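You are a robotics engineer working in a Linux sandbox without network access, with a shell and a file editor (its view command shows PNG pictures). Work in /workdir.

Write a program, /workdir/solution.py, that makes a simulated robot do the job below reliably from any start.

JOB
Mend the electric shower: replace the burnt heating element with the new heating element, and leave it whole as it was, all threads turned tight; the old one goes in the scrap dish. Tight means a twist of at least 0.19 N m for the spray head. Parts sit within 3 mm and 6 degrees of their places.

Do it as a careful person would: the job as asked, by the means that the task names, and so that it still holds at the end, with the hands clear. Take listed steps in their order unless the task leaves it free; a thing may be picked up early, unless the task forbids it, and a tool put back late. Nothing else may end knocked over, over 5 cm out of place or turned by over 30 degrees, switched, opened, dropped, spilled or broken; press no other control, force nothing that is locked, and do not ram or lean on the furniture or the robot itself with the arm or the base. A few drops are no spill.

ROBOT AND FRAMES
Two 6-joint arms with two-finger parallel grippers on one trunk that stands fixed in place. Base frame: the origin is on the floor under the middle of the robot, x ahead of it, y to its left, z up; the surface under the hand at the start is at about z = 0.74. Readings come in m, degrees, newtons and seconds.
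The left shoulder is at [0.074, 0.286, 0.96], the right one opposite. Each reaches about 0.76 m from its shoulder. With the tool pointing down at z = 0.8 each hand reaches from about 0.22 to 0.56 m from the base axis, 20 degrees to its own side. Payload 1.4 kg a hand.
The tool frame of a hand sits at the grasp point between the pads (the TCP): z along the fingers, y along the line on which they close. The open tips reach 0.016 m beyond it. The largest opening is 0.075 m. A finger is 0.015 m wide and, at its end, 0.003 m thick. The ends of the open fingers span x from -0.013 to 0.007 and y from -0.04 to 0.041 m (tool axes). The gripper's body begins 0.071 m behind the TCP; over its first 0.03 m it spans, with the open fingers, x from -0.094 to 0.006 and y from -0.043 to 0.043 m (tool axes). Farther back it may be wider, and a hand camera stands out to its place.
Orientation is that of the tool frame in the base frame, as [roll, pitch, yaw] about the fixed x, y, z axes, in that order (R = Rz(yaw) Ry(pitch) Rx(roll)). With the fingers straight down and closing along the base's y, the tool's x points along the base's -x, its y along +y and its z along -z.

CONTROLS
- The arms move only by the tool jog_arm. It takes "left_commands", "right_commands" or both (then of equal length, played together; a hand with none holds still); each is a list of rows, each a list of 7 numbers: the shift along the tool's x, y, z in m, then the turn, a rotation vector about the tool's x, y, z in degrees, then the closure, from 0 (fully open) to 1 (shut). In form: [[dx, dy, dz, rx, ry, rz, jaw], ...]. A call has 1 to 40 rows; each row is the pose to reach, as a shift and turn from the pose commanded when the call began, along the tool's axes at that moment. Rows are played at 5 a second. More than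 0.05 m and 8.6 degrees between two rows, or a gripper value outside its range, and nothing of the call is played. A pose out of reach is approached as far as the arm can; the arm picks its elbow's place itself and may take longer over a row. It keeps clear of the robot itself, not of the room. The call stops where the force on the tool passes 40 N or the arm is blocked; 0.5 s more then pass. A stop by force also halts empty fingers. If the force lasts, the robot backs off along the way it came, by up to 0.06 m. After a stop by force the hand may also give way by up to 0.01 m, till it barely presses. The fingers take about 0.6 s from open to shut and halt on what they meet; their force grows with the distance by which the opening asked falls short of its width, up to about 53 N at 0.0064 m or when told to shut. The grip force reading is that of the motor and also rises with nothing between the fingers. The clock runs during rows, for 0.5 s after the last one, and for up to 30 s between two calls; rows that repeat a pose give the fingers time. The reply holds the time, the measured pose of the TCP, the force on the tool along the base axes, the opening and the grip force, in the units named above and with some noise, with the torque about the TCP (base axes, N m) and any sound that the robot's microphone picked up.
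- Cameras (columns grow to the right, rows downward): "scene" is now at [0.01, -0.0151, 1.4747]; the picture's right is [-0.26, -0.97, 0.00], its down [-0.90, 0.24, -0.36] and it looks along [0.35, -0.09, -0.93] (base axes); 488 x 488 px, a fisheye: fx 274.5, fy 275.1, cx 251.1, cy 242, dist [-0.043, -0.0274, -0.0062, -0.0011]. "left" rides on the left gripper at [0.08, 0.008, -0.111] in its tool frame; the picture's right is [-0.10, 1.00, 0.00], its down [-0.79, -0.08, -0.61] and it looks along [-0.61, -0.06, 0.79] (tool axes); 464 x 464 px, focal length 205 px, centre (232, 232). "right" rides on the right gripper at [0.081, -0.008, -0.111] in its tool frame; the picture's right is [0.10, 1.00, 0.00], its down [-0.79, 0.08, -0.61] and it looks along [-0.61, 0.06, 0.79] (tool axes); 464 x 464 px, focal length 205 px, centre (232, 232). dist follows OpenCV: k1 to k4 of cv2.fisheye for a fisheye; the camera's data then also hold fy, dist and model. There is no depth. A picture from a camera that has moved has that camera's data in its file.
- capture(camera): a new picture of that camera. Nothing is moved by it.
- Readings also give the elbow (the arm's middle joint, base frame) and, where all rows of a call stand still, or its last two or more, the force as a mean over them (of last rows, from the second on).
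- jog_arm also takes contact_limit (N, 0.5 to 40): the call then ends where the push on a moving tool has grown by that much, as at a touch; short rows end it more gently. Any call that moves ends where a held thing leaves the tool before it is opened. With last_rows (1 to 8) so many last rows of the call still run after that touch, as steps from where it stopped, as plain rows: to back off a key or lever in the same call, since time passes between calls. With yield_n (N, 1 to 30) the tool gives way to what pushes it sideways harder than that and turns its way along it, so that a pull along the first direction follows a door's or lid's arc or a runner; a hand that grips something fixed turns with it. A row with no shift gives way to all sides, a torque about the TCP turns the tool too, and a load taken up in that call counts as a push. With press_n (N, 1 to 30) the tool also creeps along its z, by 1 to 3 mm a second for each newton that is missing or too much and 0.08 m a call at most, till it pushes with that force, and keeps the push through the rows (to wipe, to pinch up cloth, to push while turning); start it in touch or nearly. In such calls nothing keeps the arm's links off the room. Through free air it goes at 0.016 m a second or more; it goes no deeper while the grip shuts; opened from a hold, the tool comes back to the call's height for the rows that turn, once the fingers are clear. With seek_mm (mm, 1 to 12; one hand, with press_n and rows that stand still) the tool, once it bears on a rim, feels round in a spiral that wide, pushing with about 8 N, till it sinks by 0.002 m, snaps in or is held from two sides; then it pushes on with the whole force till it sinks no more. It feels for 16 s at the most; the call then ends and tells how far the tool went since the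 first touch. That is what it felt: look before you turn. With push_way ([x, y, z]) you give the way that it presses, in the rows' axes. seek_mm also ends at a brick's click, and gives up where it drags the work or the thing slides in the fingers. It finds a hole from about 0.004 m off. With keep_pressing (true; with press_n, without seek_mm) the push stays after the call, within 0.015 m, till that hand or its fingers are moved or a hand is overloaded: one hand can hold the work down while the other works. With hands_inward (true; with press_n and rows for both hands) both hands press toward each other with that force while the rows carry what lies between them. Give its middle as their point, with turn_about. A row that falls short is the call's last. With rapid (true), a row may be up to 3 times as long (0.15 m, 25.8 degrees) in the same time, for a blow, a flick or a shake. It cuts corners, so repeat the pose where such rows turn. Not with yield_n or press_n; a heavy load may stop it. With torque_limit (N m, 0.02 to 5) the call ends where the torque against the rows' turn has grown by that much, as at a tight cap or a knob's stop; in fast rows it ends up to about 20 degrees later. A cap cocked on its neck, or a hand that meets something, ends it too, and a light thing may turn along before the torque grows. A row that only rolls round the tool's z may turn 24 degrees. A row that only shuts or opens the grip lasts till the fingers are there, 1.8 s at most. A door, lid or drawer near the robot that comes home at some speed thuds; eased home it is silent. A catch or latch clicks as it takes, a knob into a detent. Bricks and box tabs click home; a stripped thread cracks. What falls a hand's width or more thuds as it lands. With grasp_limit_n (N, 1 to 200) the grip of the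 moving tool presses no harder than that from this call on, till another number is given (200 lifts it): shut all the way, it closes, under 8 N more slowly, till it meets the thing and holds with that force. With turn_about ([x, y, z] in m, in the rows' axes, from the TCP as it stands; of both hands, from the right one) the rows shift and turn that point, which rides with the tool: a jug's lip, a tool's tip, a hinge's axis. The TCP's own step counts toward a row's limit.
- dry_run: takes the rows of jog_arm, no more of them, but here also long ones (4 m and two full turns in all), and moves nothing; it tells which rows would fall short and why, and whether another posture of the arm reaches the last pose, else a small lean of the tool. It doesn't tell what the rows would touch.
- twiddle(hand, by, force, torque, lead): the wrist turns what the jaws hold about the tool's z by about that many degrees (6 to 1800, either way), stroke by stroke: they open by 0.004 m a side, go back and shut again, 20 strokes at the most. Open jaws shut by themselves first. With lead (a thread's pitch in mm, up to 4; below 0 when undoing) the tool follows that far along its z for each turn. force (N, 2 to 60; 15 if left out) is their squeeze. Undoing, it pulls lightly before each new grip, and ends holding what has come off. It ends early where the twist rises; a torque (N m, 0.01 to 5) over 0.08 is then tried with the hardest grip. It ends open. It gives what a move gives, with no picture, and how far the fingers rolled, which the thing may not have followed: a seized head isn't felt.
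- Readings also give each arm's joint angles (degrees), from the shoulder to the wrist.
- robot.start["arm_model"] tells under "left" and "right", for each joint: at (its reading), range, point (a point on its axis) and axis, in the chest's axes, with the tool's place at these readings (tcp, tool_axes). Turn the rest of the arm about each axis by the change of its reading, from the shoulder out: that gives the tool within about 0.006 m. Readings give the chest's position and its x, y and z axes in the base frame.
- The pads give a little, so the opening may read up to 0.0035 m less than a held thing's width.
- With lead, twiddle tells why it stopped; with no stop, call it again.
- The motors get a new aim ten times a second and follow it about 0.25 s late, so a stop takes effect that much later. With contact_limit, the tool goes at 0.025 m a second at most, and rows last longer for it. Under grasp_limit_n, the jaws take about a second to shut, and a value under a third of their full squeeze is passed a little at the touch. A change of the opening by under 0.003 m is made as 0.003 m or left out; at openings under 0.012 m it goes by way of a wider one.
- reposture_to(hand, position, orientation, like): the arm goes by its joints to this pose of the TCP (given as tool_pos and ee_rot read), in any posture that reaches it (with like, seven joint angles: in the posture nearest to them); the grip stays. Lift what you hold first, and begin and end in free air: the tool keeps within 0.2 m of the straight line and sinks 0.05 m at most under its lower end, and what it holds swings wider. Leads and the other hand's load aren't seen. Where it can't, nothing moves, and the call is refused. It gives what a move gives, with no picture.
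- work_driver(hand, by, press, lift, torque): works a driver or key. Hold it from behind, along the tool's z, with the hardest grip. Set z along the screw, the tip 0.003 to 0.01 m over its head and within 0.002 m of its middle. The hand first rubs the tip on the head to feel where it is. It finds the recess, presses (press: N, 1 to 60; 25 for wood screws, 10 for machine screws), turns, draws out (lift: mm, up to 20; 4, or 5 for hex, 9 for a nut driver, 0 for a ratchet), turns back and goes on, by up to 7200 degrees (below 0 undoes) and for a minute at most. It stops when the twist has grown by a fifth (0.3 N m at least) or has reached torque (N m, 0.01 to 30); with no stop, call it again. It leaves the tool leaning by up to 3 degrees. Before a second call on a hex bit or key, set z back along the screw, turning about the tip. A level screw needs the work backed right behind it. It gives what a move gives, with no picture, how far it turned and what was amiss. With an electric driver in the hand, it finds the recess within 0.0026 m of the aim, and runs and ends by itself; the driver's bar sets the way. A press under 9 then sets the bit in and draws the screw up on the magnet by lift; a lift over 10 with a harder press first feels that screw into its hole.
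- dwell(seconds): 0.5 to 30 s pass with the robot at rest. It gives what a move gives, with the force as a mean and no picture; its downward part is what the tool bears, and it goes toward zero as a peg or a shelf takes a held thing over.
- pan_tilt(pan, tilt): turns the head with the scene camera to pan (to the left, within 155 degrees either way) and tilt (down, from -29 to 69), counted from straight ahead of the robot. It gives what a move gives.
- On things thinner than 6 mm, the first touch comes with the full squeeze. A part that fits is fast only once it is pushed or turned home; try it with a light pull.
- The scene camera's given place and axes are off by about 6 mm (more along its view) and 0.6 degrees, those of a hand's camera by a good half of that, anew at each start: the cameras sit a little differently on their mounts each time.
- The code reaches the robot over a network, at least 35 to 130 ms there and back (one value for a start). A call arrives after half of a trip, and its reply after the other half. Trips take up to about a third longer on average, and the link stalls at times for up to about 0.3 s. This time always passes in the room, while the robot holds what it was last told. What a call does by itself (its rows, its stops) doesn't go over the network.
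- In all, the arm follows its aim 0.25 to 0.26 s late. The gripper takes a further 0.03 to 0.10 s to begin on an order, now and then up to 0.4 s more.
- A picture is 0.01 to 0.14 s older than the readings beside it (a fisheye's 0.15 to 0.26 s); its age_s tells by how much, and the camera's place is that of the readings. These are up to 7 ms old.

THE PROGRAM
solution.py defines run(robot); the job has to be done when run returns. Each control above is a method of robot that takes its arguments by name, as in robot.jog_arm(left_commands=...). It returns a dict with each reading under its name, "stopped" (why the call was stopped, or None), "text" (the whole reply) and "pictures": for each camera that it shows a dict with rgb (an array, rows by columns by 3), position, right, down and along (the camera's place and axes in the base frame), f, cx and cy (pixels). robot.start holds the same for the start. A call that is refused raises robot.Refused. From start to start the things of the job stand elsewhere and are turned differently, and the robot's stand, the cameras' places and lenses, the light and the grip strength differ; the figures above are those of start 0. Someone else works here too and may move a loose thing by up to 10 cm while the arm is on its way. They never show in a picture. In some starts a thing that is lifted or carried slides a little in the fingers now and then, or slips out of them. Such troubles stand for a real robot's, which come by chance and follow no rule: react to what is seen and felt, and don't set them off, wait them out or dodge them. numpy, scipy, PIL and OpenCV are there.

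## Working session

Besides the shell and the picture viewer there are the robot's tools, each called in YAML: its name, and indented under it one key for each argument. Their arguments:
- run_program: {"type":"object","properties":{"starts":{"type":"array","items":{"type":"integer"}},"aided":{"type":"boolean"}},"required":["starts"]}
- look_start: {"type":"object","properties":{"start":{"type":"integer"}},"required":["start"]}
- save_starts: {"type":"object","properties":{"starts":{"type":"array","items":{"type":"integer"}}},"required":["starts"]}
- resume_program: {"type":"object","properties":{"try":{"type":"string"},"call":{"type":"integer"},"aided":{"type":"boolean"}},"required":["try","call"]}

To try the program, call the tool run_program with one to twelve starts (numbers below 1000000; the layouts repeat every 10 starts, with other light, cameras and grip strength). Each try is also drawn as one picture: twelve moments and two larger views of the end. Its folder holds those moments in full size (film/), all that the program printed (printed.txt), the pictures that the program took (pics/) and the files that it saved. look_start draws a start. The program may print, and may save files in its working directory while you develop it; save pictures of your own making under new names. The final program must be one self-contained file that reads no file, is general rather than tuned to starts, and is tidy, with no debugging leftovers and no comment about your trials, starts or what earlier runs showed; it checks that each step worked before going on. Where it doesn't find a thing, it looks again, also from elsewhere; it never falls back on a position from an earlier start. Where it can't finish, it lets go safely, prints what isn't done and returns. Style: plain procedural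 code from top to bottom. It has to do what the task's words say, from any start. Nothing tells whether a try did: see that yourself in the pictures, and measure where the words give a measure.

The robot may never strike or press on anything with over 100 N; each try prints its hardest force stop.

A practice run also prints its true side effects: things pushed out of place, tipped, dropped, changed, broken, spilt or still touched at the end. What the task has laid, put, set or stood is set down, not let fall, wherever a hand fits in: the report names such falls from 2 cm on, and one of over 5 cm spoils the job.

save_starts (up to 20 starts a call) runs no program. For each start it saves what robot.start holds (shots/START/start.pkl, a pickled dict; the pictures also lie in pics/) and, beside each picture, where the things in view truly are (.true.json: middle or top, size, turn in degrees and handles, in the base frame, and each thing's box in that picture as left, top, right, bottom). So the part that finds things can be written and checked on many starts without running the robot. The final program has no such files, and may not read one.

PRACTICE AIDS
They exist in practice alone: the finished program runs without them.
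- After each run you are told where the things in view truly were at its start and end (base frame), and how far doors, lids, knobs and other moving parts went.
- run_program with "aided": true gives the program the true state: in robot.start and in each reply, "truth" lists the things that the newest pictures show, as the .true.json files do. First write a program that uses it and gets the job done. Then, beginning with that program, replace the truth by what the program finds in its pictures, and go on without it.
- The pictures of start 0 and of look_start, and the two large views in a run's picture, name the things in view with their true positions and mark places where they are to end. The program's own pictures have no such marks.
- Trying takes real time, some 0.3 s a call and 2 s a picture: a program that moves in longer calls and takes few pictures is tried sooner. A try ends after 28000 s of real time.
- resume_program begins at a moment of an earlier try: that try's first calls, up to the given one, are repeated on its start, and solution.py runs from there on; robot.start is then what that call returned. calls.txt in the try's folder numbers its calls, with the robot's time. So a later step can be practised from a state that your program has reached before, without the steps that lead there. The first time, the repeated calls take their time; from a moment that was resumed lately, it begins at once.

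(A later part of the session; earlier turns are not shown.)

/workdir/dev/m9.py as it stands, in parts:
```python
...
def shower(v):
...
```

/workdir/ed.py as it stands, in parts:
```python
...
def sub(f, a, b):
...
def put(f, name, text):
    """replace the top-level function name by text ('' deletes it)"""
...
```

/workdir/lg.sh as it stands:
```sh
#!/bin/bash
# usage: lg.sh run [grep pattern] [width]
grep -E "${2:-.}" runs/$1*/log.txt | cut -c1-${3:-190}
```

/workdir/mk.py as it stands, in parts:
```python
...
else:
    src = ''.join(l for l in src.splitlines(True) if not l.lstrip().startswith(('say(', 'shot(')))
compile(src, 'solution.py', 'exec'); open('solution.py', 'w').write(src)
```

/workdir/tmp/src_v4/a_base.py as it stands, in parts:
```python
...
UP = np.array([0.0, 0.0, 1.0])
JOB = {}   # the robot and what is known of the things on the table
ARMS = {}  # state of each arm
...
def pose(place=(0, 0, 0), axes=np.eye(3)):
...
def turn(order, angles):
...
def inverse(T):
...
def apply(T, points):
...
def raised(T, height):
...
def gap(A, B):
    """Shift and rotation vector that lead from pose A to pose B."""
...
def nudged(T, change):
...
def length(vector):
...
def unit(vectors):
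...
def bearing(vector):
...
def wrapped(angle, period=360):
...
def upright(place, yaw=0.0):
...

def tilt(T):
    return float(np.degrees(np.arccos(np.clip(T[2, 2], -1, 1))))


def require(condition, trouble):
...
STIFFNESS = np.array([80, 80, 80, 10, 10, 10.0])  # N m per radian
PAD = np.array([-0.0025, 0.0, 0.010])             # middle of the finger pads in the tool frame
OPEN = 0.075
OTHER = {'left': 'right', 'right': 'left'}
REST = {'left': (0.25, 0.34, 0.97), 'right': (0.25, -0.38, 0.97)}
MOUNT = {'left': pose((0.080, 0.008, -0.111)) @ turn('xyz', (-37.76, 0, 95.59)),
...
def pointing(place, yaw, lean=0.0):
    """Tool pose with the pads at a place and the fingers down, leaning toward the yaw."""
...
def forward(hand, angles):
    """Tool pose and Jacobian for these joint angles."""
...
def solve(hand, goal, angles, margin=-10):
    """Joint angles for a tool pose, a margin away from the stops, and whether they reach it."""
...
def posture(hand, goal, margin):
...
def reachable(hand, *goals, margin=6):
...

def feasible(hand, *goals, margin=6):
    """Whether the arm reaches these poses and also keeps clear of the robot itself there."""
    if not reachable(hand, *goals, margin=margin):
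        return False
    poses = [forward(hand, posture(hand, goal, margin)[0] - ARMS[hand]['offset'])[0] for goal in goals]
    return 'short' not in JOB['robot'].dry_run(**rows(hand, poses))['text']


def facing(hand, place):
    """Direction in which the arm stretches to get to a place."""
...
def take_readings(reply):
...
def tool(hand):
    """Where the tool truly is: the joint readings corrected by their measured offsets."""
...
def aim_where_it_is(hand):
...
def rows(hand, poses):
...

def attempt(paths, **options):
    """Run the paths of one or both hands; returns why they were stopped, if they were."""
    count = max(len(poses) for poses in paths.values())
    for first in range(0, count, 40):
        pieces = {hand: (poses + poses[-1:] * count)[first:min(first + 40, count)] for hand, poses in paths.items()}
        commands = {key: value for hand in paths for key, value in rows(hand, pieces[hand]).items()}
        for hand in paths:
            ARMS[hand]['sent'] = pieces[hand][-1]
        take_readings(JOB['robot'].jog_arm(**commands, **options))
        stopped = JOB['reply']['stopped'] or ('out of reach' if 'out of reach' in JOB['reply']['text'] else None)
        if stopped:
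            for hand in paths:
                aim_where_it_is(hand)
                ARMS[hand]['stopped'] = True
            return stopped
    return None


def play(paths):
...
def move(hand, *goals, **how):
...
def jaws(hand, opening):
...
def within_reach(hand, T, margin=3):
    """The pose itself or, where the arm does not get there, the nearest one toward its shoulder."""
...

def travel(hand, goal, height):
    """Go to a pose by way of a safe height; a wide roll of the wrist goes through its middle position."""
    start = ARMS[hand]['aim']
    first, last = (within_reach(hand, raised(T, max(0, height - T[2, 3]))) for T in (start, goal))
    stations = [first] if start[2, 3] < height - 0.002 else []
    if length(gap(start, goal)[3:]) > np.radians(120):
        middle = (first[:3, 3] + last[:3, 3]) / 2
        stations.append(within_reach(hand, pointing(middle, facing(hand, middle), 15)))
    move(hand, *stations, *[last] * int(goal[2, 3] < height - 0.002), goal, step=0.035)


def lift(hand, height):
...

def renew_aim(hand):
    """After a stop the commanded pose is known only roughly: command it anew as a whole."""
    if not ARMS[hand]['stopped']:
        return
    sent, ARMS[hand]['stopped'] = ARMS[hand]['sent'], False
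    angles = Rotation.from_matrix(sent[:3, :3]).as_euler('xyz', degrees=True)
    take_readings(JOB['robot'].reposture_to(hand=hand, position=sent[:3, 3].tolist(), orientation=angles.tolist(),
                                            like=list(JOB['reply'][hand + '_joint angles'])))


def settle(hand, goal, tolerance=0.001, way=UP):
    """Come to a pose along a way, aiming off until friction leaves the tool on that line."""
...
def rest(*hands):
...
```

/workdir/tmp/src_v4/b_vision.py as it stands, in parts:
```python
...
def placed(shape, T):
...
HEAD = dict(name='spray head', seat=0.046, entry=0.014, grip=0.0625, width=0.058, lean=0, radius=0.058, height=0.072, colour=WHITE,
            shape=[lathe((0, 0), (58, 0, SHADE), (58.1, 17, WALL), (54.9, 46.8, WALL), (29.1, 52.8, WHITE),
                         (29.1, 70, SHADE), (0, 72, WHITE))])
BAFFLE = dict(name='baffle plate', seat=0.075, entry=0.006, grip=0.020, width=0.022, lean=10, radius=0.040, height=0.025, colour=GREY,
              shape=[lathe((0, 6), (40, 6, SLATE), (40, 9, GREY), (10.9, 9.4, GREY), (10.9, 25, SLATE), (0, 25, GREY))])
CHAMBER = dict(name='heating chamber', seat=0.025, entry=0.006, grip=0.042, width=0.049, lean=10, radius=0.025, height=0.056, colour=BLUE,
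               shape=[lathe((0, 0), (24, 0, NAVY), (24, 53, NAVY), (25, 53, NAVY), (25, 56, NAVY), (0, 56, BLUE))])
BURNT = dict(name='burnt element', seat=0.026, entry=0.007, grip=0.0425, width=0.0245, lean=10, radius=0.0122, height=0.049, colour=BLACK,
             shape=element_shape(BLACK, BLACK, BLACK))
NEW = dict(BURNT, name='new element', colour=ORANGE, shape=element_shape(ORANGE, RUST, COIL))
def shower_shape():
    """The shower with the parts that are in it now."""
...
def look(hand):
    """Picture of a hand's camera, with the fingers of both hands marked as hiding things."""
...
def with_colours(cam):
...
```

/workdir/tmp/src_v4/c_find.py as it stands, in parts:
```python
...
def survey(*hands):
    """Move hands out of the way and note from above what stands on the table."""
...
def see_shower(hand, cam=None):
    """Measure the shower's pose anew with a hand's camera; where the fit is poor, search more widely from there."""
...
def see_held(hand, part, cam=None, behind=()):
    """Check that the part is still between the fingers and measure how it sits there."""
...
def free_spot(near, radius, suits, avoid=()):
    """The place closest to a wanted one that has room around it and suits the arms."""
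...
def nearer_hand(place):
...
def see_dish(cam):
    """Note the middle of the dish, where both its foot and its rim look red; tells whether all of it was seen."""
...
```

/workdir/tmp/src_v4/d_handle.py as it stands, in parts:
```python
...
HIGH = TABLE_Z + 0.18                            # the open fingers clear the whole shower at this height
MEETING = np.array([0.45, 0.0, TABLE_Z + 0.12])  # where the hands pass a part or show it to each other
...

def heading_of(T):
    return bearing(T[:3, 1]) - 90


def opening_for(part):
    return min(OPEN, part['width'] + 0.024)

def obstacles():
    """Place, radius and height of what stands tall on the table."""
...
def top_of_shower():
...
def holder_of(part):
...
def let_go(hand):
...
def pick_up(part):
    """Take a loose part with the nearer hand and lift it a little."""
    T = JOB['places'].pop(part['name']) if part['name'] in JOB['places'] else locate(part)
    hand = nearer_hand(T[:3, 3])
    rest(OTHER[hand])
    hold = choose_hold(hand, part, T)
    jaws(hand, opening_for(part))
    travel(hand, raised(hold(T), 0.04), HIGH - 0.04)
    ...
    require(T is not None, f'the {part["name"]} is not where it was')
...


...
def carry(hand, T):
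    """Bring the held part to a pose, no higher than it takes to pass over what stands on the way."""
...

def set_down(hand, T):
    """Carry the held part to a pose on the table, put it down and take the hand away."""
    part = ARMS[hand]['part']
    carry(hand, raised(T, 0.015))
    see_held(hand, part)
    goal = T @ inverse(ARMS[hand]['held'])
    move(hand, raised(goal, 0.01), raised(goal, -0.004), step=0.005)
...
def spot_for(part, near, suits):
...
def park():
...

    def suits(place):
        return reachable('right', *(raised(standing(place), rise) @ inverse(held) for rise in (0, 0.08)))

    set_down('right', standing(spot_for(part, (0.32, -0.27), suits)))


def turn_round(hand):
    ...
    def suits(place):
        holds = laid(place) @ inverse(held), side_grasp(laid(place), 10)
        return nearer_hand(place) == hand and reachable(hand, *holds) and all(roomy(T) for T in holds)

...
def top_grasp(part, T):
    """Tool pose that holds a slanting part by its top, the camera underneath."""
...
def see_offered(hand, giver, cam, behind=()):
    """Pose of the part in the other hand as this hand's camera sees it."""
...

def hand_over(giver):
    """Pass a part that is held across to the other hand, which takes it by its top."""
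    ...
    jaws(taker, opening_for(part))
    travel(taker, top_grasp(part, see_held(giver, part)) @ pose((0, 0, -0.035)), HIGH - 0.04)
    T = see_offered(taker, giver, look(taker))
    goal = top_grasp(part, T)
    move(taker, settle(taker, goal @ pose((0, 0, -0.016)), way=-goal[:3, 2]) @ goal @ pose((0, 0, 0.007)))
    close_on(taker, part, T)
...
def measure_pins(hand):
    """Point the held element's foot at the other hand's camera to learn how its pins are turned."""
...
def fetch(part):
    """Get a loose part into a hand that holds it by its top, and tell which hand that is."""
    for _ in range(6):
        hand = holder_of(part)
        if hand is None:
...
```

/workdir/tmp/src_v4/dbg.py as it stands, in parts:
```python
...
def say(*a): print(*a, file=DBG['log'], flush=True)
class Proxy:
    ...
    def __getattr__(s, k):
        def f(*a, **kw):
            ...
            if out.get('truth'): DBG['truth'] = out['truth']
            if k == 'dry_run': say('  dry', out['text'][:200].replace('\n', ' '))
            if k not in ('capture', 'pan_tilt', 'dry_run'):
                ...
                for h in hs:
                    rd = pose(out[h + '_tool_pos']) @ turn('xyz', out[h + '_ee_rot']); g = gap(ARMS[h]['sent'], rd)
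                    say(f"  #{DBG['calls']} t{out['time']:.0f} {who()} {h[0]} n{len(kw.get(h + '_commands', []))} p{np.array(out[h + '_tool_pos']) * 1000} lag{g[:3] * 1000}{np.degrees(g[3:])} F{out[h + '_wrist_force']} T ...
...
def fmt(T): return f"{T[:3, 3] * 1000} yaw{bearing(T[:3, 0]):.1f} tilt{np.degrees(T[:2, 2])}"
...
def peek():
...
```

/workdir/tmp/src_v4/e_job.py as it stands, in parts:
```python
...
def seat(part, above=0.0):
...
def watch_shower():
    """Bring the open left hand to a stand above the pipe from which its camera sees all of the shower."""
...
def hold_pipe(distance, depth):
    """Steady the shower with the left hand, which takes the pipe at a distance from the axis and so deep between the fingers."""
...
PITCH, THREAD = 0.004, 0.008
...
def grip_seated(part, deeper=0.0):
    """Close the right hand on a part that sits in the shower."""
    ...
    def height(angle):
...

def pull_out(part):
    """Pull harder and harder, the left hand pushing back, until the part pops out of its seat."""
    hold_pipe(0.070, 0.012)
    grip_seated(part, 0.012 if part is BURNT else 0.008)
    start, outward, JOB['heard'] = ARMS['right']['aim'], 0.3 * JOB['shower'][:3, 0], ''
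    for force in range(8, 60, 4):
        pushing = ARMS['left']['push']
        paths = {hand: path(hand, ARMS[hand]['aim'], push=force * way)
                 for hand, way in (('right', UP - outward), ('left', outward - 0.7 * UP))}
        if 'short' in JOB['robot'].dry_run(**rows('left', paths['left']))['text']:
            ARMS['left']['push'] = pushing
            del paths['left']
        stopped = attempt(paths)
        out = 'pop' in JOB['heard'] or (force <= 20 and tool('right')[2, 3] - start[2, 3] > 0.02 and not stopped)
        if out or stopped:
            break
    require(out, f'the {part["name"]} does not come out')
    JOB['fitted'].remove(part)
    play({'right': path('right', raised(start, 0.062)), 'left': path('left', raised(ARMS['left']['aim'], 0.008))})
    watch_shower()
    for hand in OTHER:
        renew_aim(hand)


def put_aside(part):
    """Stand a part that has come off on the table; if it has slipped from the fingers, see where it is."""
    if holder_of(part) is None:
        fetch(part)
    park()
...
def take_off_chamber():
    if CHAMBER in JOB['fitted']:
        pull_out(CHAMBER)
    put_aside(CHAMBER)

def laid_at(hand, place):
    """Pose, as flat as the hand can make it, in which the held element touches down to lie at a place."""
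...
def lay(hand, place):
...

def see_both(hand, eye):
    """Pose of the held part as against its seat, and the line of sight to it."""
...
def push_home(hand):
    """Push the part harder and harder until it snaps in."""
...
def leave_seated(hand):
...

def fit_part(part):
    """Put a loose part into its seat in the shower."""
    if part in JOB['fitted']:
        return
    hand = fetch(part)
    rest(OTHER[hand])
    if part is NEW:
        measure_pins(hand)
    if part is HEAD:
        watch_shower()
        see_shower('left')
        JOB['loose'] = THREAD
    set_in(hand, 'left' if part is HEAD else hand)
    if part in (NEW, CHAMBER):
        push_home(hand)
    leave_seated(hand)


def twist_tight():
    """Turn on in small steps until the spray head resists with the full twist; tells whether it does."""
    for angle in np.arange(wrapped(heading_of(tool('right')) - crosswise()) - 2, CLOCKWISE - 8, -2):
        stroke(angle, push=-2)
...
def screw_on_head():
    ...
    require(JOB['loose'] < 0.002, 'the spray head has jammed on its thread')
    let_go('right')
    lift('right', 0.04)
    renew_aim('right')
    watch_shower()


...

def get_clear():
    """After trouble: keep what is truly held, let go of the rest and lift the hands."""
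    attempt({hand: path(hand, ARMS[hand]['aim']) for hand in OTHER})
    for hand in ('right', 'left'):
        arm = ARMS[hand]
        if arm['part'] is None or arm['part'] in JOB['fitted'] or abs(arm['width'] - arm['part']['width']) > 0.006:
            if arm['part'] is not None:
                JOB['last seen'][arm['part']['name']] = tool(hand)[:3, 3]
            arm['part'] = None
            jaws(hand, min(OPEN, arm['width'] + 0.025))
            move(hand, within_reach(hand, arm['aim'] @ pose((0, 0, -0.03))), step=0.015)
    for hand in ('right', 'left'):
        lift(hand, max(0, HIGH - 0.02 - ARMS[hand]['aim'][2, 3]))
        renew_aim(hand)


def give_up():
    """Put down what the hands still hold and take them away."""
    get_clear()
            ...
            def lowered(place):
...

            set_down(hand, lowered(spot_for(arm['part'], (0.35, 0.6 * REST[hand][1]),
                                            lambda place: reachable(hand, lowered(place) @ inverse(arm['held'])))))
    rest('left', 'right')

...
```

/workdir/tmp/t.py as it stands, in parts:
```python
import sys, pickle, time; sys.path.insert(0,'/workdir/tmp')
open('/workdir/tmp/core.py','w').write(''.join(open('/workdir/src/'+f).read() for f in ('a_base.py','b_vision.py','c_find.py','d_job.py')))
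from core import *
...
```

View /workdir/tmp/m.png

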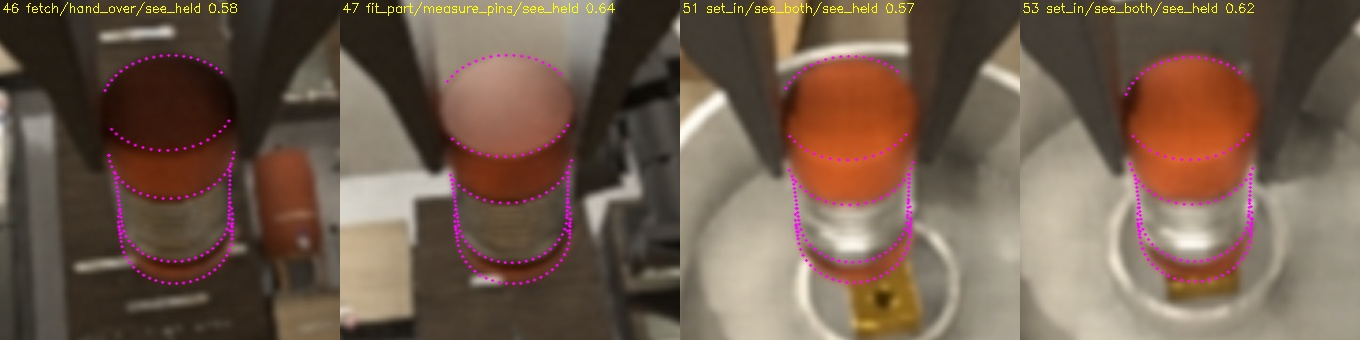

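```bash
cd /workdir && cat > tmp/e1.py <<'E'
from ed import *
# ---- base
sub('a_base.py', '''def tilt(T):''', '''def heading_of(T):
    """Direction toward which a tool leans, or would lean."""
    return bearing(T[:3, 1]) - 90


def tilt(T):''')
put('d_handle.py', 'heading_of', '')
put('a_base.py', 'feasible', '''
def feasible(hand, *goals, margin=6):
    """Whether the arm reaches these poses and also keeps clear of the robot itself there."""
    if not reachable(hand, *goals, margin=margin):
        return False
    poses = [forward(hand, posture(hand, goal, margin)[0] - ARMS[hand]['offset'])[0] for goal in goals]
    verdict = JOB['robot'].dry_run(**rows(hand, [between(hand, ARMS[hand]['sent'], poses[0], 0.5)] + poses))['text']
    return 'short' not in verdict or 'short: row 1 (' in verdict
''')
put('a_base.py', 'path', '''
def between(hand, A, B, share):
    """A pose on the way from A to B, on which the wrist rolls through its middle and not against its stops."""
    first, last = (facing(hand, T[:3, 3]) + wrapped(heading_of(T) - facing(hand, T[:3, 3])) for T in (A, B))
    roll = np.r_[np.zeros(5), np.radians(last - first)]
    return nudged(nudged(A, share * gap(A, nudged(B, -roll))), share * roll)


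def in_steps(hand, poses, step, swing, least=0.0):
    """Stations from the first pose through the others, at most a step and a swing apart."""
    stations = []
    for A, B in zip(poses, poses[1:]):
        change = 2 * gap(A, between(hand, A, B, 0.5))
        count = int(least + max(length(change[:3]) / step, np.degrees(length(change[3:])) / swing)) + 1
        stations += [between(hand, A, B, (k + 1) / count) for k in range(count)]
    return stations


def path(hand, *goals, push=(0, 0, 0), step=0.03, swing=6.0):
    """Motor poses from the present aim through the goals, while the soft joints build up a push."""
    arm = ARMS[hand]
    stations = in_steps(hand, (arm['aim'],) + goals, step, swing, length(push - arm['push']) / 3 / len(goals))
    angles, poses = arm['angles'] + arm['offset'], [arm['sent']]
    for station, force in zip(stations, np.linspace(arm['push'], push, len(stations) + 1)[1:]):
        angles, reached = solve(hand, station, angles, 2)
        poses.append(forward(hand, angles - arm['offset'] + force @ forward(hand, angles)[1][:3] / STIFFNESS)[0])
    require(reached, f'a place is out of reach of the {hand} hand')
    arm.update(aim=goals[-1], push=np.array(push, float))
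    return in_steps(hand, poses, 0.048, 8.2)
''')
put('a_base.py', 'attempt', '''
def attempt(paths, **options):
    """Run the paths of one or both hands; returns why they were stopped, if they were."""
    count = max(len(poses) for poses in paths.values())
    for first in range(0, count, ROWS):
        pieces = {hand: (poses + poses[-1:] * count)[first:min(first + ROWS, count)] for hand, poses in paths.items()}
        commands = {key: value for hand in paths for key, value in rows(hand, pieces[hand]).items()}
        take_readings(JOB['robot'].jog_arm(**commands, **options))
        stopped = JOB['reply']['stopped'] or ('out of reach' if 'out of reach' in JOB['reply']['text'] else None)
        for hand in paths:
            ARMS[hand]['sent'] = pieces[hand][-1]
            if stopped:
                aim_where_it_is(hand)
                ARMS[hand]['stopped'] = True
        if stopped:
            return stopped
    return None
''')
sub('a_base.py', "OPEN = 0.075\n", "OPEN = 0.075\nROWS = 30                                         # in one call\n")
put('a_base.py', 'travel', '''
def travel(hand, goal, height):
    """Go to a pose by way of a safe height."""
    stations = [within_reach(hand, raised(T, height - T[2, 3])) for T in (ARMS[hand]['aim'], goal) if T[2, 3] < height - 0.002]
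    move(hand, *stations, goal, step=0.035)
''')
# ---- handling
sub('d_handle.py', "    hand = nearer_hand(T[:3, 3])\n    rest(OTHER[hand])\n    hold =", "    hand = 'right' if part is HEAD else nearer_hand(T[:3, 3])\n    rest(OTHER[hand])\n    hold =")
sub('d_handle.py', "reachable(hand, *holds) and all(roomy", "reachable(hand, *holds, margin=10) and all(roomy")
sub('d_handle.py', "for _ in range(6):\n        hand = holder_of", "for _ in range(8):\n        hand = holder_of")
sub('d_handle.py', '''    travel(taker, top_grasp(part, see_held(giver, part)) @ pose((0, 0, -0.035)), HIGH - 0.04)
    T = see_offered(taker, giver, look(taker))
    goal = top_grasp(part, T)
''', '''    T = see_in_depth(taker, giver, top_grasp(part, see_held(giver, part)) @ pose((0, 0, -0.04)))
    goal = top_grasp(part, T)
''')
sub('d_handle.py', '''def hand_over(giver):''', '''def see_in_depth(hand, giver, stand):
    """Pose of the part in the other hand, its top put where the lines of sight from two stands cross."""
    top, flats, sums = UP * ARMS[giver]['part']['height'], 0, 0
    for aside in (-0.05, 0):
        travel(hand, pose((aside, 0, 0)) @ stand, HIGH - 0.04)
        cam = look(hand)
        T, eye = see_offered(hand, giver, cam), cam['at'][:3, 3]
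        sight = unit(apply(T, top) - eye)
        flat = np.eye(3) - np.outer(sight, sight)
        flats, sums = flats + flat, sums + flat @ eye
    shift = np.linalg.solve(flats, sums) - apply(T, top)
    say('   crossing', shift * 1000)
    require(length(shift) < 0.03, f'the two views of the {ARMS[giver]["part"]["name"]} do not agree')
    return pose(shift) @ T


def hand_over(giver):''')
# ---- job
put('e_job.py', 'pull_out', '''
def pull_out(part):
    """Pull harder and harder, the left hand pushing back, until the part pops out of its seat."""
    if part not in JOB['fitted']:
        return
    hold_pipe(0.070, 0.012)
    grip_seated(part, 0.012 if part is BURNT else 0.008)
    start, outward, JOB['heard'] = ARMS['right']['aim'], 0.3 * JOB['shower'][:3, 0], ''
    for force in range(8, 60, 4):
        before = dict(ARMS['left'])
        paths = {hand: path(hand, ARMS[hand]['aim'], push=force * way)
                 for hand, way in (('right', UP - outward), ('left', outward - 0.7 * UP))}
        if 'short' in JOB['robot'].dry_run(**rows('left', paths['left']))['text']:
            ARMS['left'] = before
            del paths['left']
        stopped = attempt(paths)
        out = 'pop' in JOB['heard'] or (tool('right')[2, 3] - start[2, 3] > 0.04 and not stopped)
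        if out or stopped:
            break
    require(out, f'the {part["name"]} does not come out')
    JOB['fitted'].remove(part)
    eased = {'right': raised(start, 0.062), 'left': raised(ARMS['left']['aim'], 0.008)}
    if attempt({hand: path(hand, eased[hand]) for hand in OTHER}):
        play({hand: path(hand, eased[hand]) for hand in OTHER})
    watch_shower()
    for hand in OTHER:
        renew_aim(hand)
''')
sub('e_job.py', '''    if CHAMBER in JOB['fitted']:
        pull_out(CHAMBER)
''', '''    pull_out(CHAMBER)
''')
put('e_job.py', 'scrap', '''
def place_in_dish(hand):
    """The place next to the middle of the dish at which this hand can lay the element, or None."""
    back = apply(turn('z', facing(hand, JOB['dish'])), (-0.005, 0, 0))
    return next((JOB['dish'] + back * k for k in range(4) if laid_at(hand, JOB['dish'] + back * k) is not None), None)


def look_into_dish(hand):
    """Bring the burnt element over the dish and see from there where exactly the dish stands."""
    for _ in range(3):
        dish, way = JOB['dish'], facing(hand, JOB['dish'])
        carry(hand, within_reach(hand, pointing(apply(upright(dish, way), (-0.03, 0, 0.115)), way, 40)) @ ARMS[hand]['held'])
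        cam = look(hand)
        see_held(hand, BURNT, cam)
        if see_dish(with_colours(cam)) and length(JOB['dish'] - dish) < 0.03:
            return


def pass_across(hand):
    """Lay the burnt element on the other hand's side of the table and take it with that hand."""
    def suits(place):
        return nearer_hand(place) != hand and abs(place[1] - 0.03) > 0.03 and laid_at(hand, place) is not None

    avoid = [(place, 0.08) for place, _, _ in obstacles()] + [(JOB['dish'], 0.08)]
    JOB['places'][BURNT['name']] = lay(hand, free_spot(MEETING, 0.06, suits, avoid))
    rest(hand)
    pick_up(BURNT)


def scrap():
    """Lay the burnt element in the dish; if that is too far for the hand that has it, the other one takes over."""
    if holder_of(BURNT) is None:
        pick_up(BURNT)
    hand = holder_of(BURNT)
    survey(OTHER[hand])
    require('dish' in JOB, 'the dish is not to be seen')
    if place_in_dish(hand) is not None:
        look_into_dish(hand)
    if place_in_dish(hand) is None:
        pass_across(hand)
        hand = holder_of(BURNT)
        look_into_dish(hand)
    require(place_in_dish(hand) is not None, 'the dish is out of reach')
    T = lay(hand, place_in_dish(hand))
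    require(length(apply(T, UP * BURNT['height'] / 2)[:2] - JOB['dish'][:2]) < 0.05, 'the burnt element is not in the dish')
    rest(hand)
''')
put('e_job.py', 'see_both', '''
def see_both(hand):
    """Pose of the held part as against its seat, and the line of sight to it."""
    part, cam = ARMS[hand]['part'], look(hand)
    behind = placed(shower_shape(), see_shower(hand, cam))
    T = inverse(seat(part)) @ see_held(hand, part, cam, behind)
    return T, unit(T[:3, 3] - apply(inverse(seat(part)), cam['at'][:3, 3]))


def spin_for(hand):
    """Turn about its own axis at which the held part is put in; the element's pins go in only two ways."""
    part = ARMS[hand]['part']
    yaw = wrapped(facing(hand, JOB['shower'][:3, 3]) - heading_of(seat(part) @ inverse(ARMS[hand]['held'])))
    return turn('z', 180 * round(yaw / 180) if part is NEW else yaw * (abs(yaw) > 40))
''')
put('e_job.py', 'set_in', '''
def set_in(hand):
    """Lower the held part with a light push, aiming anew after each touch, until it sinks into its seat."""
    part, spin = ARMS[hand]['part'], spin_for(hand)
    entry, rim, JOB['heard'] = part['entry'], 0.0, ''
    carry(hand, seat(part, top_of_shower() + 0.015 - part['seat']) @ spin)
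    see_both(hand)
    move(hand, seat(part, entry + 0.012) @ spin @ inverse(ARMS[hand]['held']), step=0.015)
    see_both(hand)
    goal = seat(part, entry) @ spin @ inverse(ARMS[hand]['held'])
    goal = settle(hand, raised(goal, 0.006), 0.0007) @ goal
    for touch in range(16):
        move(hand, raised(goal, 0.011), raised(goal, 0.002), step=0.005)
        move(hand, raised(goal, -0.006), push=-3 * UP, step=0.004)
        T, sight = see_both(hand)
        rim = max(rim, tool(hand)[2, 3])
        say('   set_in', part['name'], touch, fmt(T @ inverse(spin)), 'below rim', round((rim - tool(hand)[2, 3]) * 1000, 1))
        if T[2, 3] < entry - (0.001 if rim - tool(hand)[2, 3] > 0.0026 else 0.0035) or 'snap' in JOB['heard']:
            return
        miss = (T[:3, 3] + sight * (T[2, 3] - entry)) * (1, 1, 0)
        miss += 0.0002 * touch * (touch > 3) * apply(turn('z', 137 * touch), (1, 0, 0))
        change = np.r_[-0.7 * miss, 0.7 * gap(T, spin)[3:]]
        goal = seat(part, entry) @ nudged(np.eye(4), change) @ inverse(seat(part, entry)) @ goal
    raise RuntimeError(f'the {part["name"]} does not go into its seat')


def hook_on_head():
    """Put the spray head over the body: tilted, so that its edge hooks over the rim, then level.

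    The head hides the shower from its own hand's camera, so the left one watches.
    """
    spin = spin_for('right')
    for aside, beyond in ((0, 0), (0.002, 0.002), (-0.002, 0.002), (0, -0.002), (0.003, 0), (-0.003, 0)):
        carry('right', JOB['shower'] @ pose((-0.16, 0, 0.08)) @ spin)
        watch_shower()
        behind = placed(shower_shape(), see_shower('left'))
        carry('right', seat(HEAD, 0.03) @ spin)
        hold = spin @ inverse(see_offered('left', 'right', look('left'), behind)) @ tool('right')

        def at(x, z, slant):
            return seat(HEAD, z) @ pose((x + beyond, aside, 0)) @ turn('y', slant) @ hold

        aim_off = settle('right', at(0.006, 0.026, 6))
        move('right', aim_off @ at(0.006, 0.012, 6), push=-1.5 * UP, step=0.003)
        move('right', aim_off @ at(-0.006, 0.011, 6), aim_off @ at(-0.006, 0.005, -1), push=-1.5 * UP, step=0.002, swing=1)
        move('right', aim_off @ at(-0.001, 0.003, 0), push=-3 * UP, step=0.002)
        move('right', aim_off @ at(0, 0.006, 0))
        T = inverse(seat(HEAD)) @ see_offered('left', 'right', look('left'), behind)
        say('   hook', fmt(T @ inverse(spin)), 'tool', (inverse(seat(HEAD)) @ tool('right') @ inverse(hold))[:3, 3] * 1000)
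        peek()
        if T[2, 3] < HEAD['entry'] - 0.001:
            JOB['loose'] = THREAD
            return
        lift('right', 0.03)
    raise RuntimeError('the spray head does not go over the body')
''')
put('e_job.py', 'fit_part', '''
def fit_part(part):
    """Put a loose part into its seat in the shower."""
    if part in JOB['fitted']:
        return
    hand = fetch(part)
    rest(OTHER[hand])
    if part is NEW:
        measure_pins(hand)
    if part is HEAD:
        hook_on_head()
    else:
        set_in(hand)
    if part in (NEW, CHAMBER):
        push_home(hand)
    leave_seated(hand)
''')
sub('e_job.py', "CLOCKWISE - 8, -2)", "CLOCKWISE - 5, -2)")
sub('e_job.py', '''    let_go('right')
    lift('right', 0.04)
    renew_aim('right')
''', '''    relax()
    let_go('right')
    lift('right', 0.04)
    renew_aim('right')
''')
sub('a_base.py', '''def renew_aim(hand):''', '''def relax(*hands):
    """Take all push and twist out of the arms by aiming them where they are."""
    for hand in hands:
        ARMS[hand].update(aim=within_reach(hand, raised(tool(hand), 0.002)), push=np.zeros(3))
    attempt({hand: path(hand, ARMS[hand]['aim']) for hand in hands})


def renew_aim(hand):''')
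sub('e_job.py', "    relax()\n", "    relax('right')\n")
put('e_job.py', 'get_clear', '''
def get_clear():
    """After trouble: keep what is truly held, let go of the rest and lift the hands."""
    relax('left', 'right')
    for hand in ('right', 'left'):
        arm = ARMS[hand]
        part = arm['part']
        if part is not None and abs(arm['width'] - part['width']) > 0.006:
            JOB['last seen'][part['name']], arm['part'] = tool(hand)[:3, 3], None
        if arm['part'] is None or part in JOB['fitted']:
            arm['part'] = None
            jaws(hand, min(OPEN, arm['width'] + 0.025))
            if arm['aim'][2, 3] < HIGH - 0.03:
                move(hand, within_reach(hand, arm['aim'] @ pose((0, 0, -0.03))), step=0.015)
    for hand in ('right', 'left'):
        lift(hand, max(0, HIGH - 0.02 - ARMS[hand]['aim'][2, 3]))
        renew_aim(hand)
''')
sub('d_handle.py', '''def set_down(hand, T):
    """Carry the held part to a pose on the table, put it down and take the hand away."""
    part = ARMS[hand]['part']
    carry(hand, raised(T, 0.015))
    see_held(hand, part)
''', '''def set_down(hand, T, check=True):
    """Carry the held part to a pose on the table, put it down and take the hand away."""
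    part = ARMS[hand]['part']
    carry(hand, raised(T, 0.015))
    if check:
        see_held(hand, part)
''')
sub('e_job.py', '''            set_down(hand, lowered(spot_for(arm['part'], (0.35, 0.6 * REST[hand][1]),
                                            lambda place: reachable(hand, lowered(place) @ inverse(arm['held'])))))
''', '''            def suits(place):
                return reachable(hand, lowered(place) @ inverse(arm['held']))

            set_down(hand, lowered(spot_for(arm['part'], (0.35, 0.6 * REST[hand][1]), suits)), check=False)
''')
sub('b_vision.py', "seat=0.075, entry=0.006", "seat=0.075, entry=0.005")
sub('b_vision.py', "seat=0.025, entry=0.006", "seat=0.025, entry=0.0043")
sub('b_vision.py', "seat=0.026, entry=0.007", "seat=0.026, entry=0.0055")
sub('dbg.py', "g = gap(ARMS[h]['sent'], rd)", "last = (kw.get(h + '_commands') or [[0] * 7])[-1]; g = gap(ARMS[h]['sent'] @ nudged(np.eye(4), np.r_[last[:3], np.radians(last[3:6])]), rd)")
sub('dbg.py', "if k == 'dry_run': say(", "if k == 'dry_run' and 'short' in out['text']: say(")
E
python3 - < tmp/e1.py && sed -i "s/('say(', 'shot(')/('say(', 'shot(', 'peek(')/" mk.py && python3 mk.py from=037_start5:12,037_start6:12,037_start8:12
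```

```text
resume 037_start5 call 297
resume 037_start6 call 331
resume 037_start8 call 305
```

```bash
cd /workdir && python3 mk.py from=037_start5:12,037_start6:12,037_start8:12 last=14
```

```text
resume 037_start5 call 297
resume 037_start6 call 331
resume 037_start8 call 305
```

resume_program:
  try: "037_start5"
  call: 297
  aided: true

```text
start 5: the program ran to its end; ended at 568 s after 88 calls; force stops 0; side effects: none; picture: runs/041_start5/film.png
truly, at the start (base frame, m): electric shower middle [0.493, -0.101, 0.77], turned -110.0 degrees; new heating element middle [0.497, -0.357, 0.771], turned -100.0 degrees; spray head middle [0.487, -0.117, 0.822], turned -110.0 degrees; scrap dish top [0.505, 0.119, 0.744], turned -93.0 degrees; scrap dish middle [0.505, 0.119, 0.752], turned -93.0 degrees; card holder middle [0.497, -0.357, 0.747], turned -100.0 degrees
truly, at the end (base frame, m): electric shower middle [0.372, -0.031, 0.77], turned -67.0 degrees; spray head middle [0.379, -0.047, 0.822], turned 7.0 degrees; burnt heating element middle [0.495, 0.116, 0.757], turned -47.0 degrees; scrap dish top [0.505, 0.119, 0.744], turned -93.0 degrees; scrap dish middle [0.505, 0.119, 0.752], turned -93.0 degrees; card holder middle [0.494, -0.357, 0.747], turned -100.0 degrees
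The shower is mended.
```

```bash
cd /workdir && ./lg.sh 041_start5 "hook |truth|TROUB|^v|loose|relax" 200
```

```text
v1 fetch/pick_up/see_loose share 0.78 [ 321.2 -269.8  738.6] yaw96.4 tilt[0.2 0.1]
v2 fetch/pick_up/see_loose share 0.78 [ 321.2 -269.8  738.6] yaw96.4 tilt[0.2 0.1]
v3 fetch/pick_up/see_held share 0.73 [ 319.4 -268.   770.3] yaw96.5 tilt[0.4 0.1]
v4 fit_part/hook_on_head/see_shower share 0.63 [374.9 -43.1 736.6] yaw113.6 tilt[-0.7 -0. ]
v5 fit_part/hook_on_head/see_offered share 0.67 [370.2 -41.7 810.9] yaw113.8 tilt[-0.5  0.5]
v6 fit_part/hook_on_head/see_offered share 0.64 [372.9 -41.1 793.4] yaw113.6 tilt[-0.3 -0.4]
   hook [ 2.4  0.4 10.9] yaw-0.1 tilt[-0.5 -0.2] tool [2.6 0.3 9.5]
   truth: electric  [0.372, -0.031, 0.771] y-66.0 t1 [0.739, 0.803] | baffle pl [0.379, -0.048, 0.828] y-65.0 t1 [0.815, 0.842] | heating c [0.379, -0.048, 0.794] y-66.0 t1 [0.765, 0.822] | spray hea 
v7 fit_part/leave_seated/see_shower share 0.66 [374.  -42.  742.3] yaw114.8 tilt[ 0.1 -0.2]
v8 screw_on_head/hold_pipe/see_shower share 0.57 [373.8 -42.1 738.6] yaw114.0 tilt[-0.2  0.3]
v9 screw_on_head/hold_pipe/see_shower share 0.57 [374.  -42.4 738.6] yaw114.1 tilt[-0.2  0.3]
v10 screw_on_head/grip_seated/see_shower share 0.67 [373.6 -41.8 742. ] yaw114.7 tilt[ 0.3 -0.2]
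   loose 0.0
  #380 t562 screw_on_head/relax r n1 p[373.  -47.5 859.5] lag[-0.6 -0.3 -1.8][-0.   0.2  0.3] F[0.7, 0.4, 0.1] T[-0.15, -0.09, 0.01] w0.0568 
```

run_program:
  starts: [999]
  aided: true

```text
start 999: the program ran to its end; ended at 81 s after 64 calls; force stops 0; side effects: none; picture: runs/042_start999/film.png
truly, at the start (base frame, m): electric shower middle [0.513, -0.078, 0.77], turned -102.0 degrees; new heating element middle [0.473, -0.317, 0.771], turned -67.0 degrees; spray head middle [0.509, -0.095, 0.822], turned -102.0 degrees; scrap dish top [0.505, 0.179, 0.744], turned -69.0 degrees; card holder middle [0.473, -0.317, 0.747], turned -67.0 degrees; scrap dish middle [0.505, 0.179, 0.752], turned -69.0 degrees
truly, at the end (base frame, m): electric shower middle [0.513, -0.078, 0.77], turned -102.0 degrees; new heating element middle [0.473, -0.317, 0.771], turned -67.0 degrees; spray head middle [0.509, -0.095, 0.822], turned -102.0 degrees; scrap dish top [0.505, 0.179, 0.744], turned -69.0 degrees; card holder middle [0.473, -0.317, 0.747], turned -67.0 degrees; scrap dish middle [0.505, 0.179, 0.752], turned -69.0 degrees
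truly, parts that move: kitchen light switch slides from 0 (shut) to 4 (open) mm: -0 at the start, -0 to -0 on the way, -0 at the end
Trouble in the step "put on the spray head": the spray head is not where it was
Trouble in the step "put on the spray head": the spray head is not to be found
Trouble in the step "put on the spray head": the spray head is not to be found
Trouble in the step "put on the spray head": the spray head is not to be found
Not done: put on the spray head, screw the spray head tight
```

```bash
cd /workdir && python3 mk.py && cat > rep.py <<'E'
import sys,glob,re
# short report of runs: troubles, touches, hooks
for run in sorted(glob.glob('/workdir/runs/'+sys.argv[1]+'*'), key=lambda r:int(r.split('start')[1])):
    log=open(run+'/log.txt').read()
    t={k:len(re.findall(r'^   set_in '+k,log,re.M)) for k in ('new','heat','baff')}
    hooks=re.findall(r'^   hook \[[^\]]*?(-?[\d.]+)\s*\]',log,re.M)
    low=[(m[0],m[1].split('/')[-1],m[2]) for m in re.findall(r'^(v\d+) (\S+) share (0\.[0-4]\d|0\.5[0-2])',log,re.M) if 'calib' not in m[1]]
    print(run.split('/')[-1],list(t.values()),'hook',hooks,'cross',re.findall(r'crossing (\[.*\])',log),'low',' '.join('%s:%s:%s'%x for x in low)[:300])
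    for m in re.findall(r'^TROUBLE (.*)',log,re.M): print('    !',m[:150])
E
```

```text
(no output)
```

run_program:
  starts: [10,11,12,13,14,15,16,17,18,19]
  aided: true

```text
start 10: the program ran to its end; ended at 570 s after 362 calls; force stops 0; side effects: none; picture: runs/043_start10/film.png
truly, at the start (base frame, m): electric shower middle [0.537, -0.132, 0.77], turned -80.0 degrees; new heating element middle [0.512, -0.335, 0.771], turned -67.0 degrees; spray head middle [0.54, -0.15, 0.822], turned -80.0 degrees; scrap dish top [0.483, 0.173, 0.744], turned -76.0 degrees; scrap dish middle [0.483, 0.173, 0.752], turned -76.0 degrees; card holder middle [0.512, -0.335, 0.747], turned -67.0 degrees
truly, at the end (base frame, m): electric shower middle [0.531, -0.133, 0.77], turned -80.0 degrees; spray head middle [0.534, -0.151, 0.822], turned -8.0 degrees; burnt heating element middle [0.481, 0.175, 0.757], turned -43.0 degrees; scrap dish top [0.483, 0.173, 0.744], turned -76.0 degrees; card holder middle [0.509, -0.335, 0.747], turned -67.0 degrees; scrap dish middle [0.483, 0.173, 0.752], turned -76.0 degrees
truly, parts that move: kitchen light switch slides from 0 (shut) to 4 (open) mm: -0 at the start, -0 to -0 on the way, -0 at the end
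The shower is mended.

start 11: the program ran to its end; ended at 592 s after 385 calls; force stops 0; side effects: none; picture: runs/043_start11/film.png
truly, at the start (base frame, m): electric shower middle [0.499, -0.131, 0.77], turned -97.0 degrees; new heating element middle [0.526, -0.285, 0.752], turned -91.0 degrees; spray head middle [0.497, -0.148, 0.822], turned -97.0 degrees; scrap dish top [0.508, 0.172, 0.744], turned -88.0 degrees; card holder middle [0.457, -0.311, 0.747], turned -88.0 degrees; scrap dish middle [0.508, 0.172, 0.752], turned -88.0 degrees
truly, at the end (base frame, m): electric shower middle [0.492, -0.132, 0.77], turned -96.0 degrees; spray head middle [0.49, -0.15, 0.822], turned -22.0 degrees; burnt heating element middle [0.513, 0.18, 0.757], turned -45.0 degrees; scrap dish top [0.508, 0.172, 0.744], turned -88.0 degrees; card holder middle [0.457, -0.311, 0.747], turned -88.0 degrees; scrap dish middle [0.508, 0.172, 0.752], turned -88.0 degrees
The shower is mended.

start 12: the program ran to its end; ended at 572 s after 377 calls; force stops 0; side effects: none; picture: runs/043_start12/film.png
truly, at the start (base frame, m): electric shower middle [0.514, -0.123, 0.77], turned -72.0 degrees; new heating element middle [0.494, -0.371, 0.771], turned -103.0 degrees; spray head middle [0.52, -0.14, 0.822], turned -72.0 degrees; scrap dish top [0.525, 0.112, 0.744], turned -111.0 degrees; scrap dish middle [0.525, 0.112, 0.752], turned -111.0 degrees; card holder middle [0.494, -0.371, 0.747], turned -103.0 degrees
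truly, at the end (base frame, m): electric shower middle [0.511, -0.125, 0.77], turned -72.0 degrees; spray head middle [0.516, -0.142, 0.822], turned 3.0 degrees; burnt heating element middle [0.527, 0.11, 0.757], turned -48.0 degrees; scrap dish top [0.525, 0.112, 0.744], turned -111.0 degrees; card holder middle [0.491, -0.371, 0.747], turned -103.0 degrees; scrap dish middle [0.525, 0.112, 0.752], turned -111.0 degrees
truly, parts that move: kitchen light switch slides from 0 (shut) to 4 (open) mm: -0 at the start, -0 to -0 on the way, -0 at the end
The shower is mended.

start 13: the program ran to its end; ended at 577 s after 366 calls; force stops 0; side effects: none; picture: runs/043_start13/film.png
truly, at the start (base frame, m): electric shower middle [0.504, -0.083, 0.77], turned -94.0 degrees; new heating element middle [0.464, -0.263, 0.771], turned -89.0 degrees; spray head middle [0.503, -0.101, 0.822], turned -94.0 degrees; scrap dish top [0.486, 0.239, 0.744], turned -64.0 degrees; card holder middle [0.464, -0.263, 0.747], turned -89.0 degrees; scrap dish middle [0.486, 0.239, 0.752], turned -64.0 degrees
truly, at the end (base frame, m): electric shower middle [0.497, -0.083, 0.77], turned -94.0 degrees; spray head middle [0.496, -0.101, 0.822], turned -18.0 degrees; burnt heating element middle [0.487, 0.248, 0.757], turned -42.0 degrees; scrap dish top [0.486, 0.239, 0.744], turned -64.0 degrees; card holder middle [0.461, -0.264, 0.747], turned -89.0 degrees; scrap dish middle [0.486, 0.239, 0.752], turned -64.0 degrees
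truly, parts that move: kitchen light switch slides from 0 (shut) to 4 (open) mm: -0 at the start, -0 to -0 on the way, -0 at the end
The shower is mended.

start 14: the program ran to its end; ended at 247 s after 153 calls; force stops 0; side effects: none; picture: runs/043_start14/film.png
truly, at the start (base frame, m): electric shower middle [0.518, -0.066, 0.77], turned -108.0 degrees; new heating element middle [0.417, -0.336, 0.752], turned 77.0 degrees; spray head middle [0.513, -0.083, 0.822], turned -108.0 degrees; scrap dish top [0.476, 0.182, 0.744], turned -101.0 degrees; card holder middle [0.51, -0.271, 0.747], turned -104.0 degrees; scrap dish middle [0.476, 0.182, 0.752], turned -101.0 degrees
truly, at the end (base frame, m): electric shower middle [0.399, -0.029, 0.77], turned -77.0 degrees; new heating element middle [0.417, -0.336, 0.752], turned 77.0 degrees; heating chamber middle [0.403, -0.046, 0.793], turned -77.0 degrees; spray head middle [0.384, -0.057, 0.825], turned 56.0 degrees; scrap dish top [0.476, 0.182, 0.744], turned -101.0 degrees; scrap dish middle [0.476, 0.182, 0.752], turned -101.0 degrees; card holder middle [0.51, -0.271, 0.747], turned -104.0 degrees
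Trouble in the step "take off the spray head": a turn was stopped: stopped in row 15 (right hand): the held thing left the tool; the commanded pose is now the measured one
Trouble in the step "take off the spray head": the fingers missed the spray head
Trouble in the step "take off the spray head": the left hand does not see the shower where it was
Trouble in the step "take off the spray head": the left hand does not see the shower where it was
Not done: take off the spray head, take off the baffle plate, take off the heating chamber, pull out the burnt element, lay the burnt element in the dish, fit the new element, fit the heating chamber, fit the baffle plate, put on the spray head, screw the spray head tight, put the shower back, take the hands away

start 15: the program ran to its end; ended at 391 s after 362 calls; force stops 0; side effects: none; picture: runs/043_start15/film.png
truly, at the start (base frame, m): electric shower middle [0.493, -0.101, 0.77], turned -110.0 degrees; new heating element middle [0.497, -0.357, 0.771], turned -100.0 degrees; spray head middle [0.487, -0.117, 0.822], turned -110.0 degrees; scrap dish top [0.505, 0.119, 0.744], turned -93.0 degrees; card holder middle [0.497, -0.357, 0.747], turned -100.0 degrees; scrap dish middle [0.505, 0.119, 0.752], turned -93.0 degrees
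truly, at the end (base frame, m): electric shower middle [0.381, -0.023, 0.77], turned -76.0 degrees; baffle plate middle [0.292, -0.424, 0.752], turned -118.0 degrees; new heating element middle [0.385, -0.04, 0.791], turned -76.0 degrees; heating chamber middle [0.211, -0.195, 0.768], turned -53.0 degrees; spray head middle [0.323, -0.271, 0.776], turned -8.0 degrees; burnt heating element middle [0.51, 0.131, 0.757], turned -47.0 degrees; scrap dish top [0.505, 0.119, 0.744], turned -93.0 degrees; card holder middle [0.494, -0.357, 0.747], turned -100.0 degrees; scrap dish middle [0.505, 0.119, 0.752], turned -93.0 degrees
truly, parts that move: kitchen light switch slides from 0 (shut) to 4 (open) mm: -0 at the start, -0 to -0 on the way, -0 at the end
Trouble in the step "fit the heating chamber": the heating chamber is not where it was
Trouble in the step "fit the heating chamber": the heating chamber is out of reach
Trouble in the step "fit the heating chamber": the heating chamber is out of reach
Trouble in the step "fit the heating chamber": the heating chamber is out of reach
Not done: fit the heating chamber, fit the baffle plate, put on the spray head, screw the spray head tight, put the shower back, take the hands away

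start 16: the program ran to its end; ended at 343 s after 231 calls; force stops 0; side effects: none; picture: runs/043_start16/film.png
truly, at the start (base frame, m): electric shower middle [0.502, 0.048, 0.77], turned -88.0 degrees; new heating element middle [0.549, -0.174, 0.752], turned 57.0 degrees; spray head middle [0.502, 0.031, 0.822], turned -88.0 degrees; scrap dish top [0.475, 0.285, 0.744], turned -84.0 degrees; card holder middle [0.443, -0.194, 0.747], turned -93.0 degrees; scrap dish middle [0.475, 0.285, 0.752], turned -84.0 degrees
truly, at the end (base frame, m): electric shower middle [0.36, -0.025, 0.77], turned -78.0 degrees; baffle plate middle [0.277, -0.425, 0.752], turned -117.0 degrees; new heating element middle [0.426, -0.318, 0.753], turned -33.0 degrees; heating chamber middle [0.244, -0.152, 0.768], turned -47.0 degrees; spray head middle [0.309, -0.275, 0.776], turned -10.0 degrees; burnt heating element middle [0.471, 0.304, 0.757], turned 91.0 degrees; scrap dish top [0.475, 0.285, 0.744], turned -84.0 degrees; scrap dish middle [0.475, 0.285, 0.752], turned -84.0 degrees; card holder middle [0.443, -0.194, 0.747], turned -93.0 degrees
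truly, parts that move: kitchen light switch slides from 0 (shut) to 4 (open) mm: -0 at the start, -0 to -0 on the way, -0 at the end
Trouble in the step "fit the new element": there is no free place within reach
Trouble in the step "fit the new element": there is no free place within reach
Trouble in the step "fit the new element": there is no free place within reach
Trouble in the step "fit the new element": there is no free place within reach
Not done: fit the new element, fit the heating chamber, fit the baffle plate, put on the spray head, screw the spray head tight, put the shower back, take the hands away

start 17: the program ran to its end; ended at 537 s after 363 calls; force stops 0; side effects: none; picture: runs/043_start17/film.png
truly, at the start (base frame, m): electric shower middle [0.508, -0.085, 0.77], turned -103.0 degrees; new heating element middle [0.488, -0.265, 0.771], turned -115.0 degrees; spray head middle [0.505, -0.102, 0.822], turned -103.0 degrees; scrap dish top [0.482, 0.206, 0.744], turned -78.0 degrees; card holder middle [0.488, -0.265, 0.747], turned -115.0 degrees; scrap dish middle [0.482, 0.206, 0.752], turned -78.0 degrees
truly, at the end (base frame, m): electric shower middle [0.501, -0.084, 0.77], turned -102.0 degrees; spray head middle [0.498, -0.101, 0.822], turned -29.0 degrees; burnt heating element middle [0.481, 0.223, 0.756], turned -48.0 degrees; scrap dish top [0.482, 0.206, 0.744], turned -78.0 degrees; card holder middle [0.486, -0.265, 0.747], turned -115.0 degrees; scrap dish middle [0.482, 0.206, 0.752], turned -78.0 degrees
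truly, parts that move: kitchen light switch slides from 0 (shut) to 4 (open) mm: -0 at the start, -0 to -0 on the way, -0 at the end
The shower is mended.

start 18: the program ran to its end; ended at 679 s after 502 calls; force stops 0; side effects: none; picture: runs/043_start18/film.png
truly, at the start (base frame, m): electric shower middle [0.503, -0.029, 0.77], turned -105.0 degrees; new heating element middle [0.361, -0.157, 0.752], turned -30.0 degrees; spray head middle [0.498, -0.047, 0.822], turned -105.0 degrees; scrap dish top [0.479, 0.195, 0.744], turned -90.0 degrees; card holder middle [0.501, -0.256, 0.747], turned -87.0 degrees; scrap dish middle [0.479, 0.195, 0.752], turned -90.0 degrees
truly, at the end (base frame, m): electric shower middle [0.494, -0.032, 0.77], turned -105.0 degrees; spray head middle [0.489, -0.049, 0.822], turned -8.0 degrees; burnt heating element middle [0.476, 0.195, 0.757], turned -41.0 degrees; scrap dish top [0.479, 0.195, 0.744], turned -90.0 degrees; card holder middle [0.501, -0.256, 0.747], turned -87.0 degrees; scrap dish middle [0.479, 0.195, 0.752], turned -90.0 degrees
truly, parts that move: kitchen light switch slides from 0 (shut) to 4 (open) mm: -0 at the start, -0 to -0 on the way, -0 at the end
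Trouble in the step "take off the baffle plate": a move was stopped: stopped in row 26 (right hand): the held thing left the tool; the commanded pose is now the measured one
Trouble in the step "fit the new element": the fingers missed the new element
Trouble in the step "fit the baffle plate": the fingers missed the baffle plate
Trouble in the step "put on the spray head": the spray head is not to be seen between the fingers
The shower is mended.

start 19: the program ran to its end; ended at 615 s after 421 calls; force stops 0; side effects: none; picture: runs/043_start19/film.png
truly, at the start (base frame, m): electric shower middle [0.513, -0.078, 0.77], turned -102.0 degrees; new heating element middle [0.473, -0.317, 0.771], turned -67.0 degrees; spray head middle [0.509, -0.095, 0.822], turned -102.0 degrees; scrap dish top [0.505, 0.179, 0.744], turned -69.0 degrees; card holder middle [0.473, -0.317, 0.747], turned -67.0 degrees; scrap dish middle [0.505, 0.179, 0.752], turned -69.0 degrees
truly, at the end (base frame, m): electric shower middle [0.514, -0.08, 0.77], turned -109.0 degrees; spray head middle [0.509, -0.096, 0.822], turned -48.0 degrees; burnt heating element middle [0.516, 0.178, 0.757], turned -106.0 degrees; scrap dish top [0.505, 0.179, 0.744], turned -69.0 degrees; card holder middle [0.47, -0.318, 0.747], turned -67.0 degrees; scrap dish middle [0.505, 0.179, 0.752], turned -69.0 degrees
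truly, parts that move: kitchen light switch slides from 0 (shut) to 4 (open) mm: -0 at the start, -0 to -0 on the way, -0 at the end
Trouble in the step "lay the burnt element in the dish": the burnt element is not where it was laid
The shower is mended.
```

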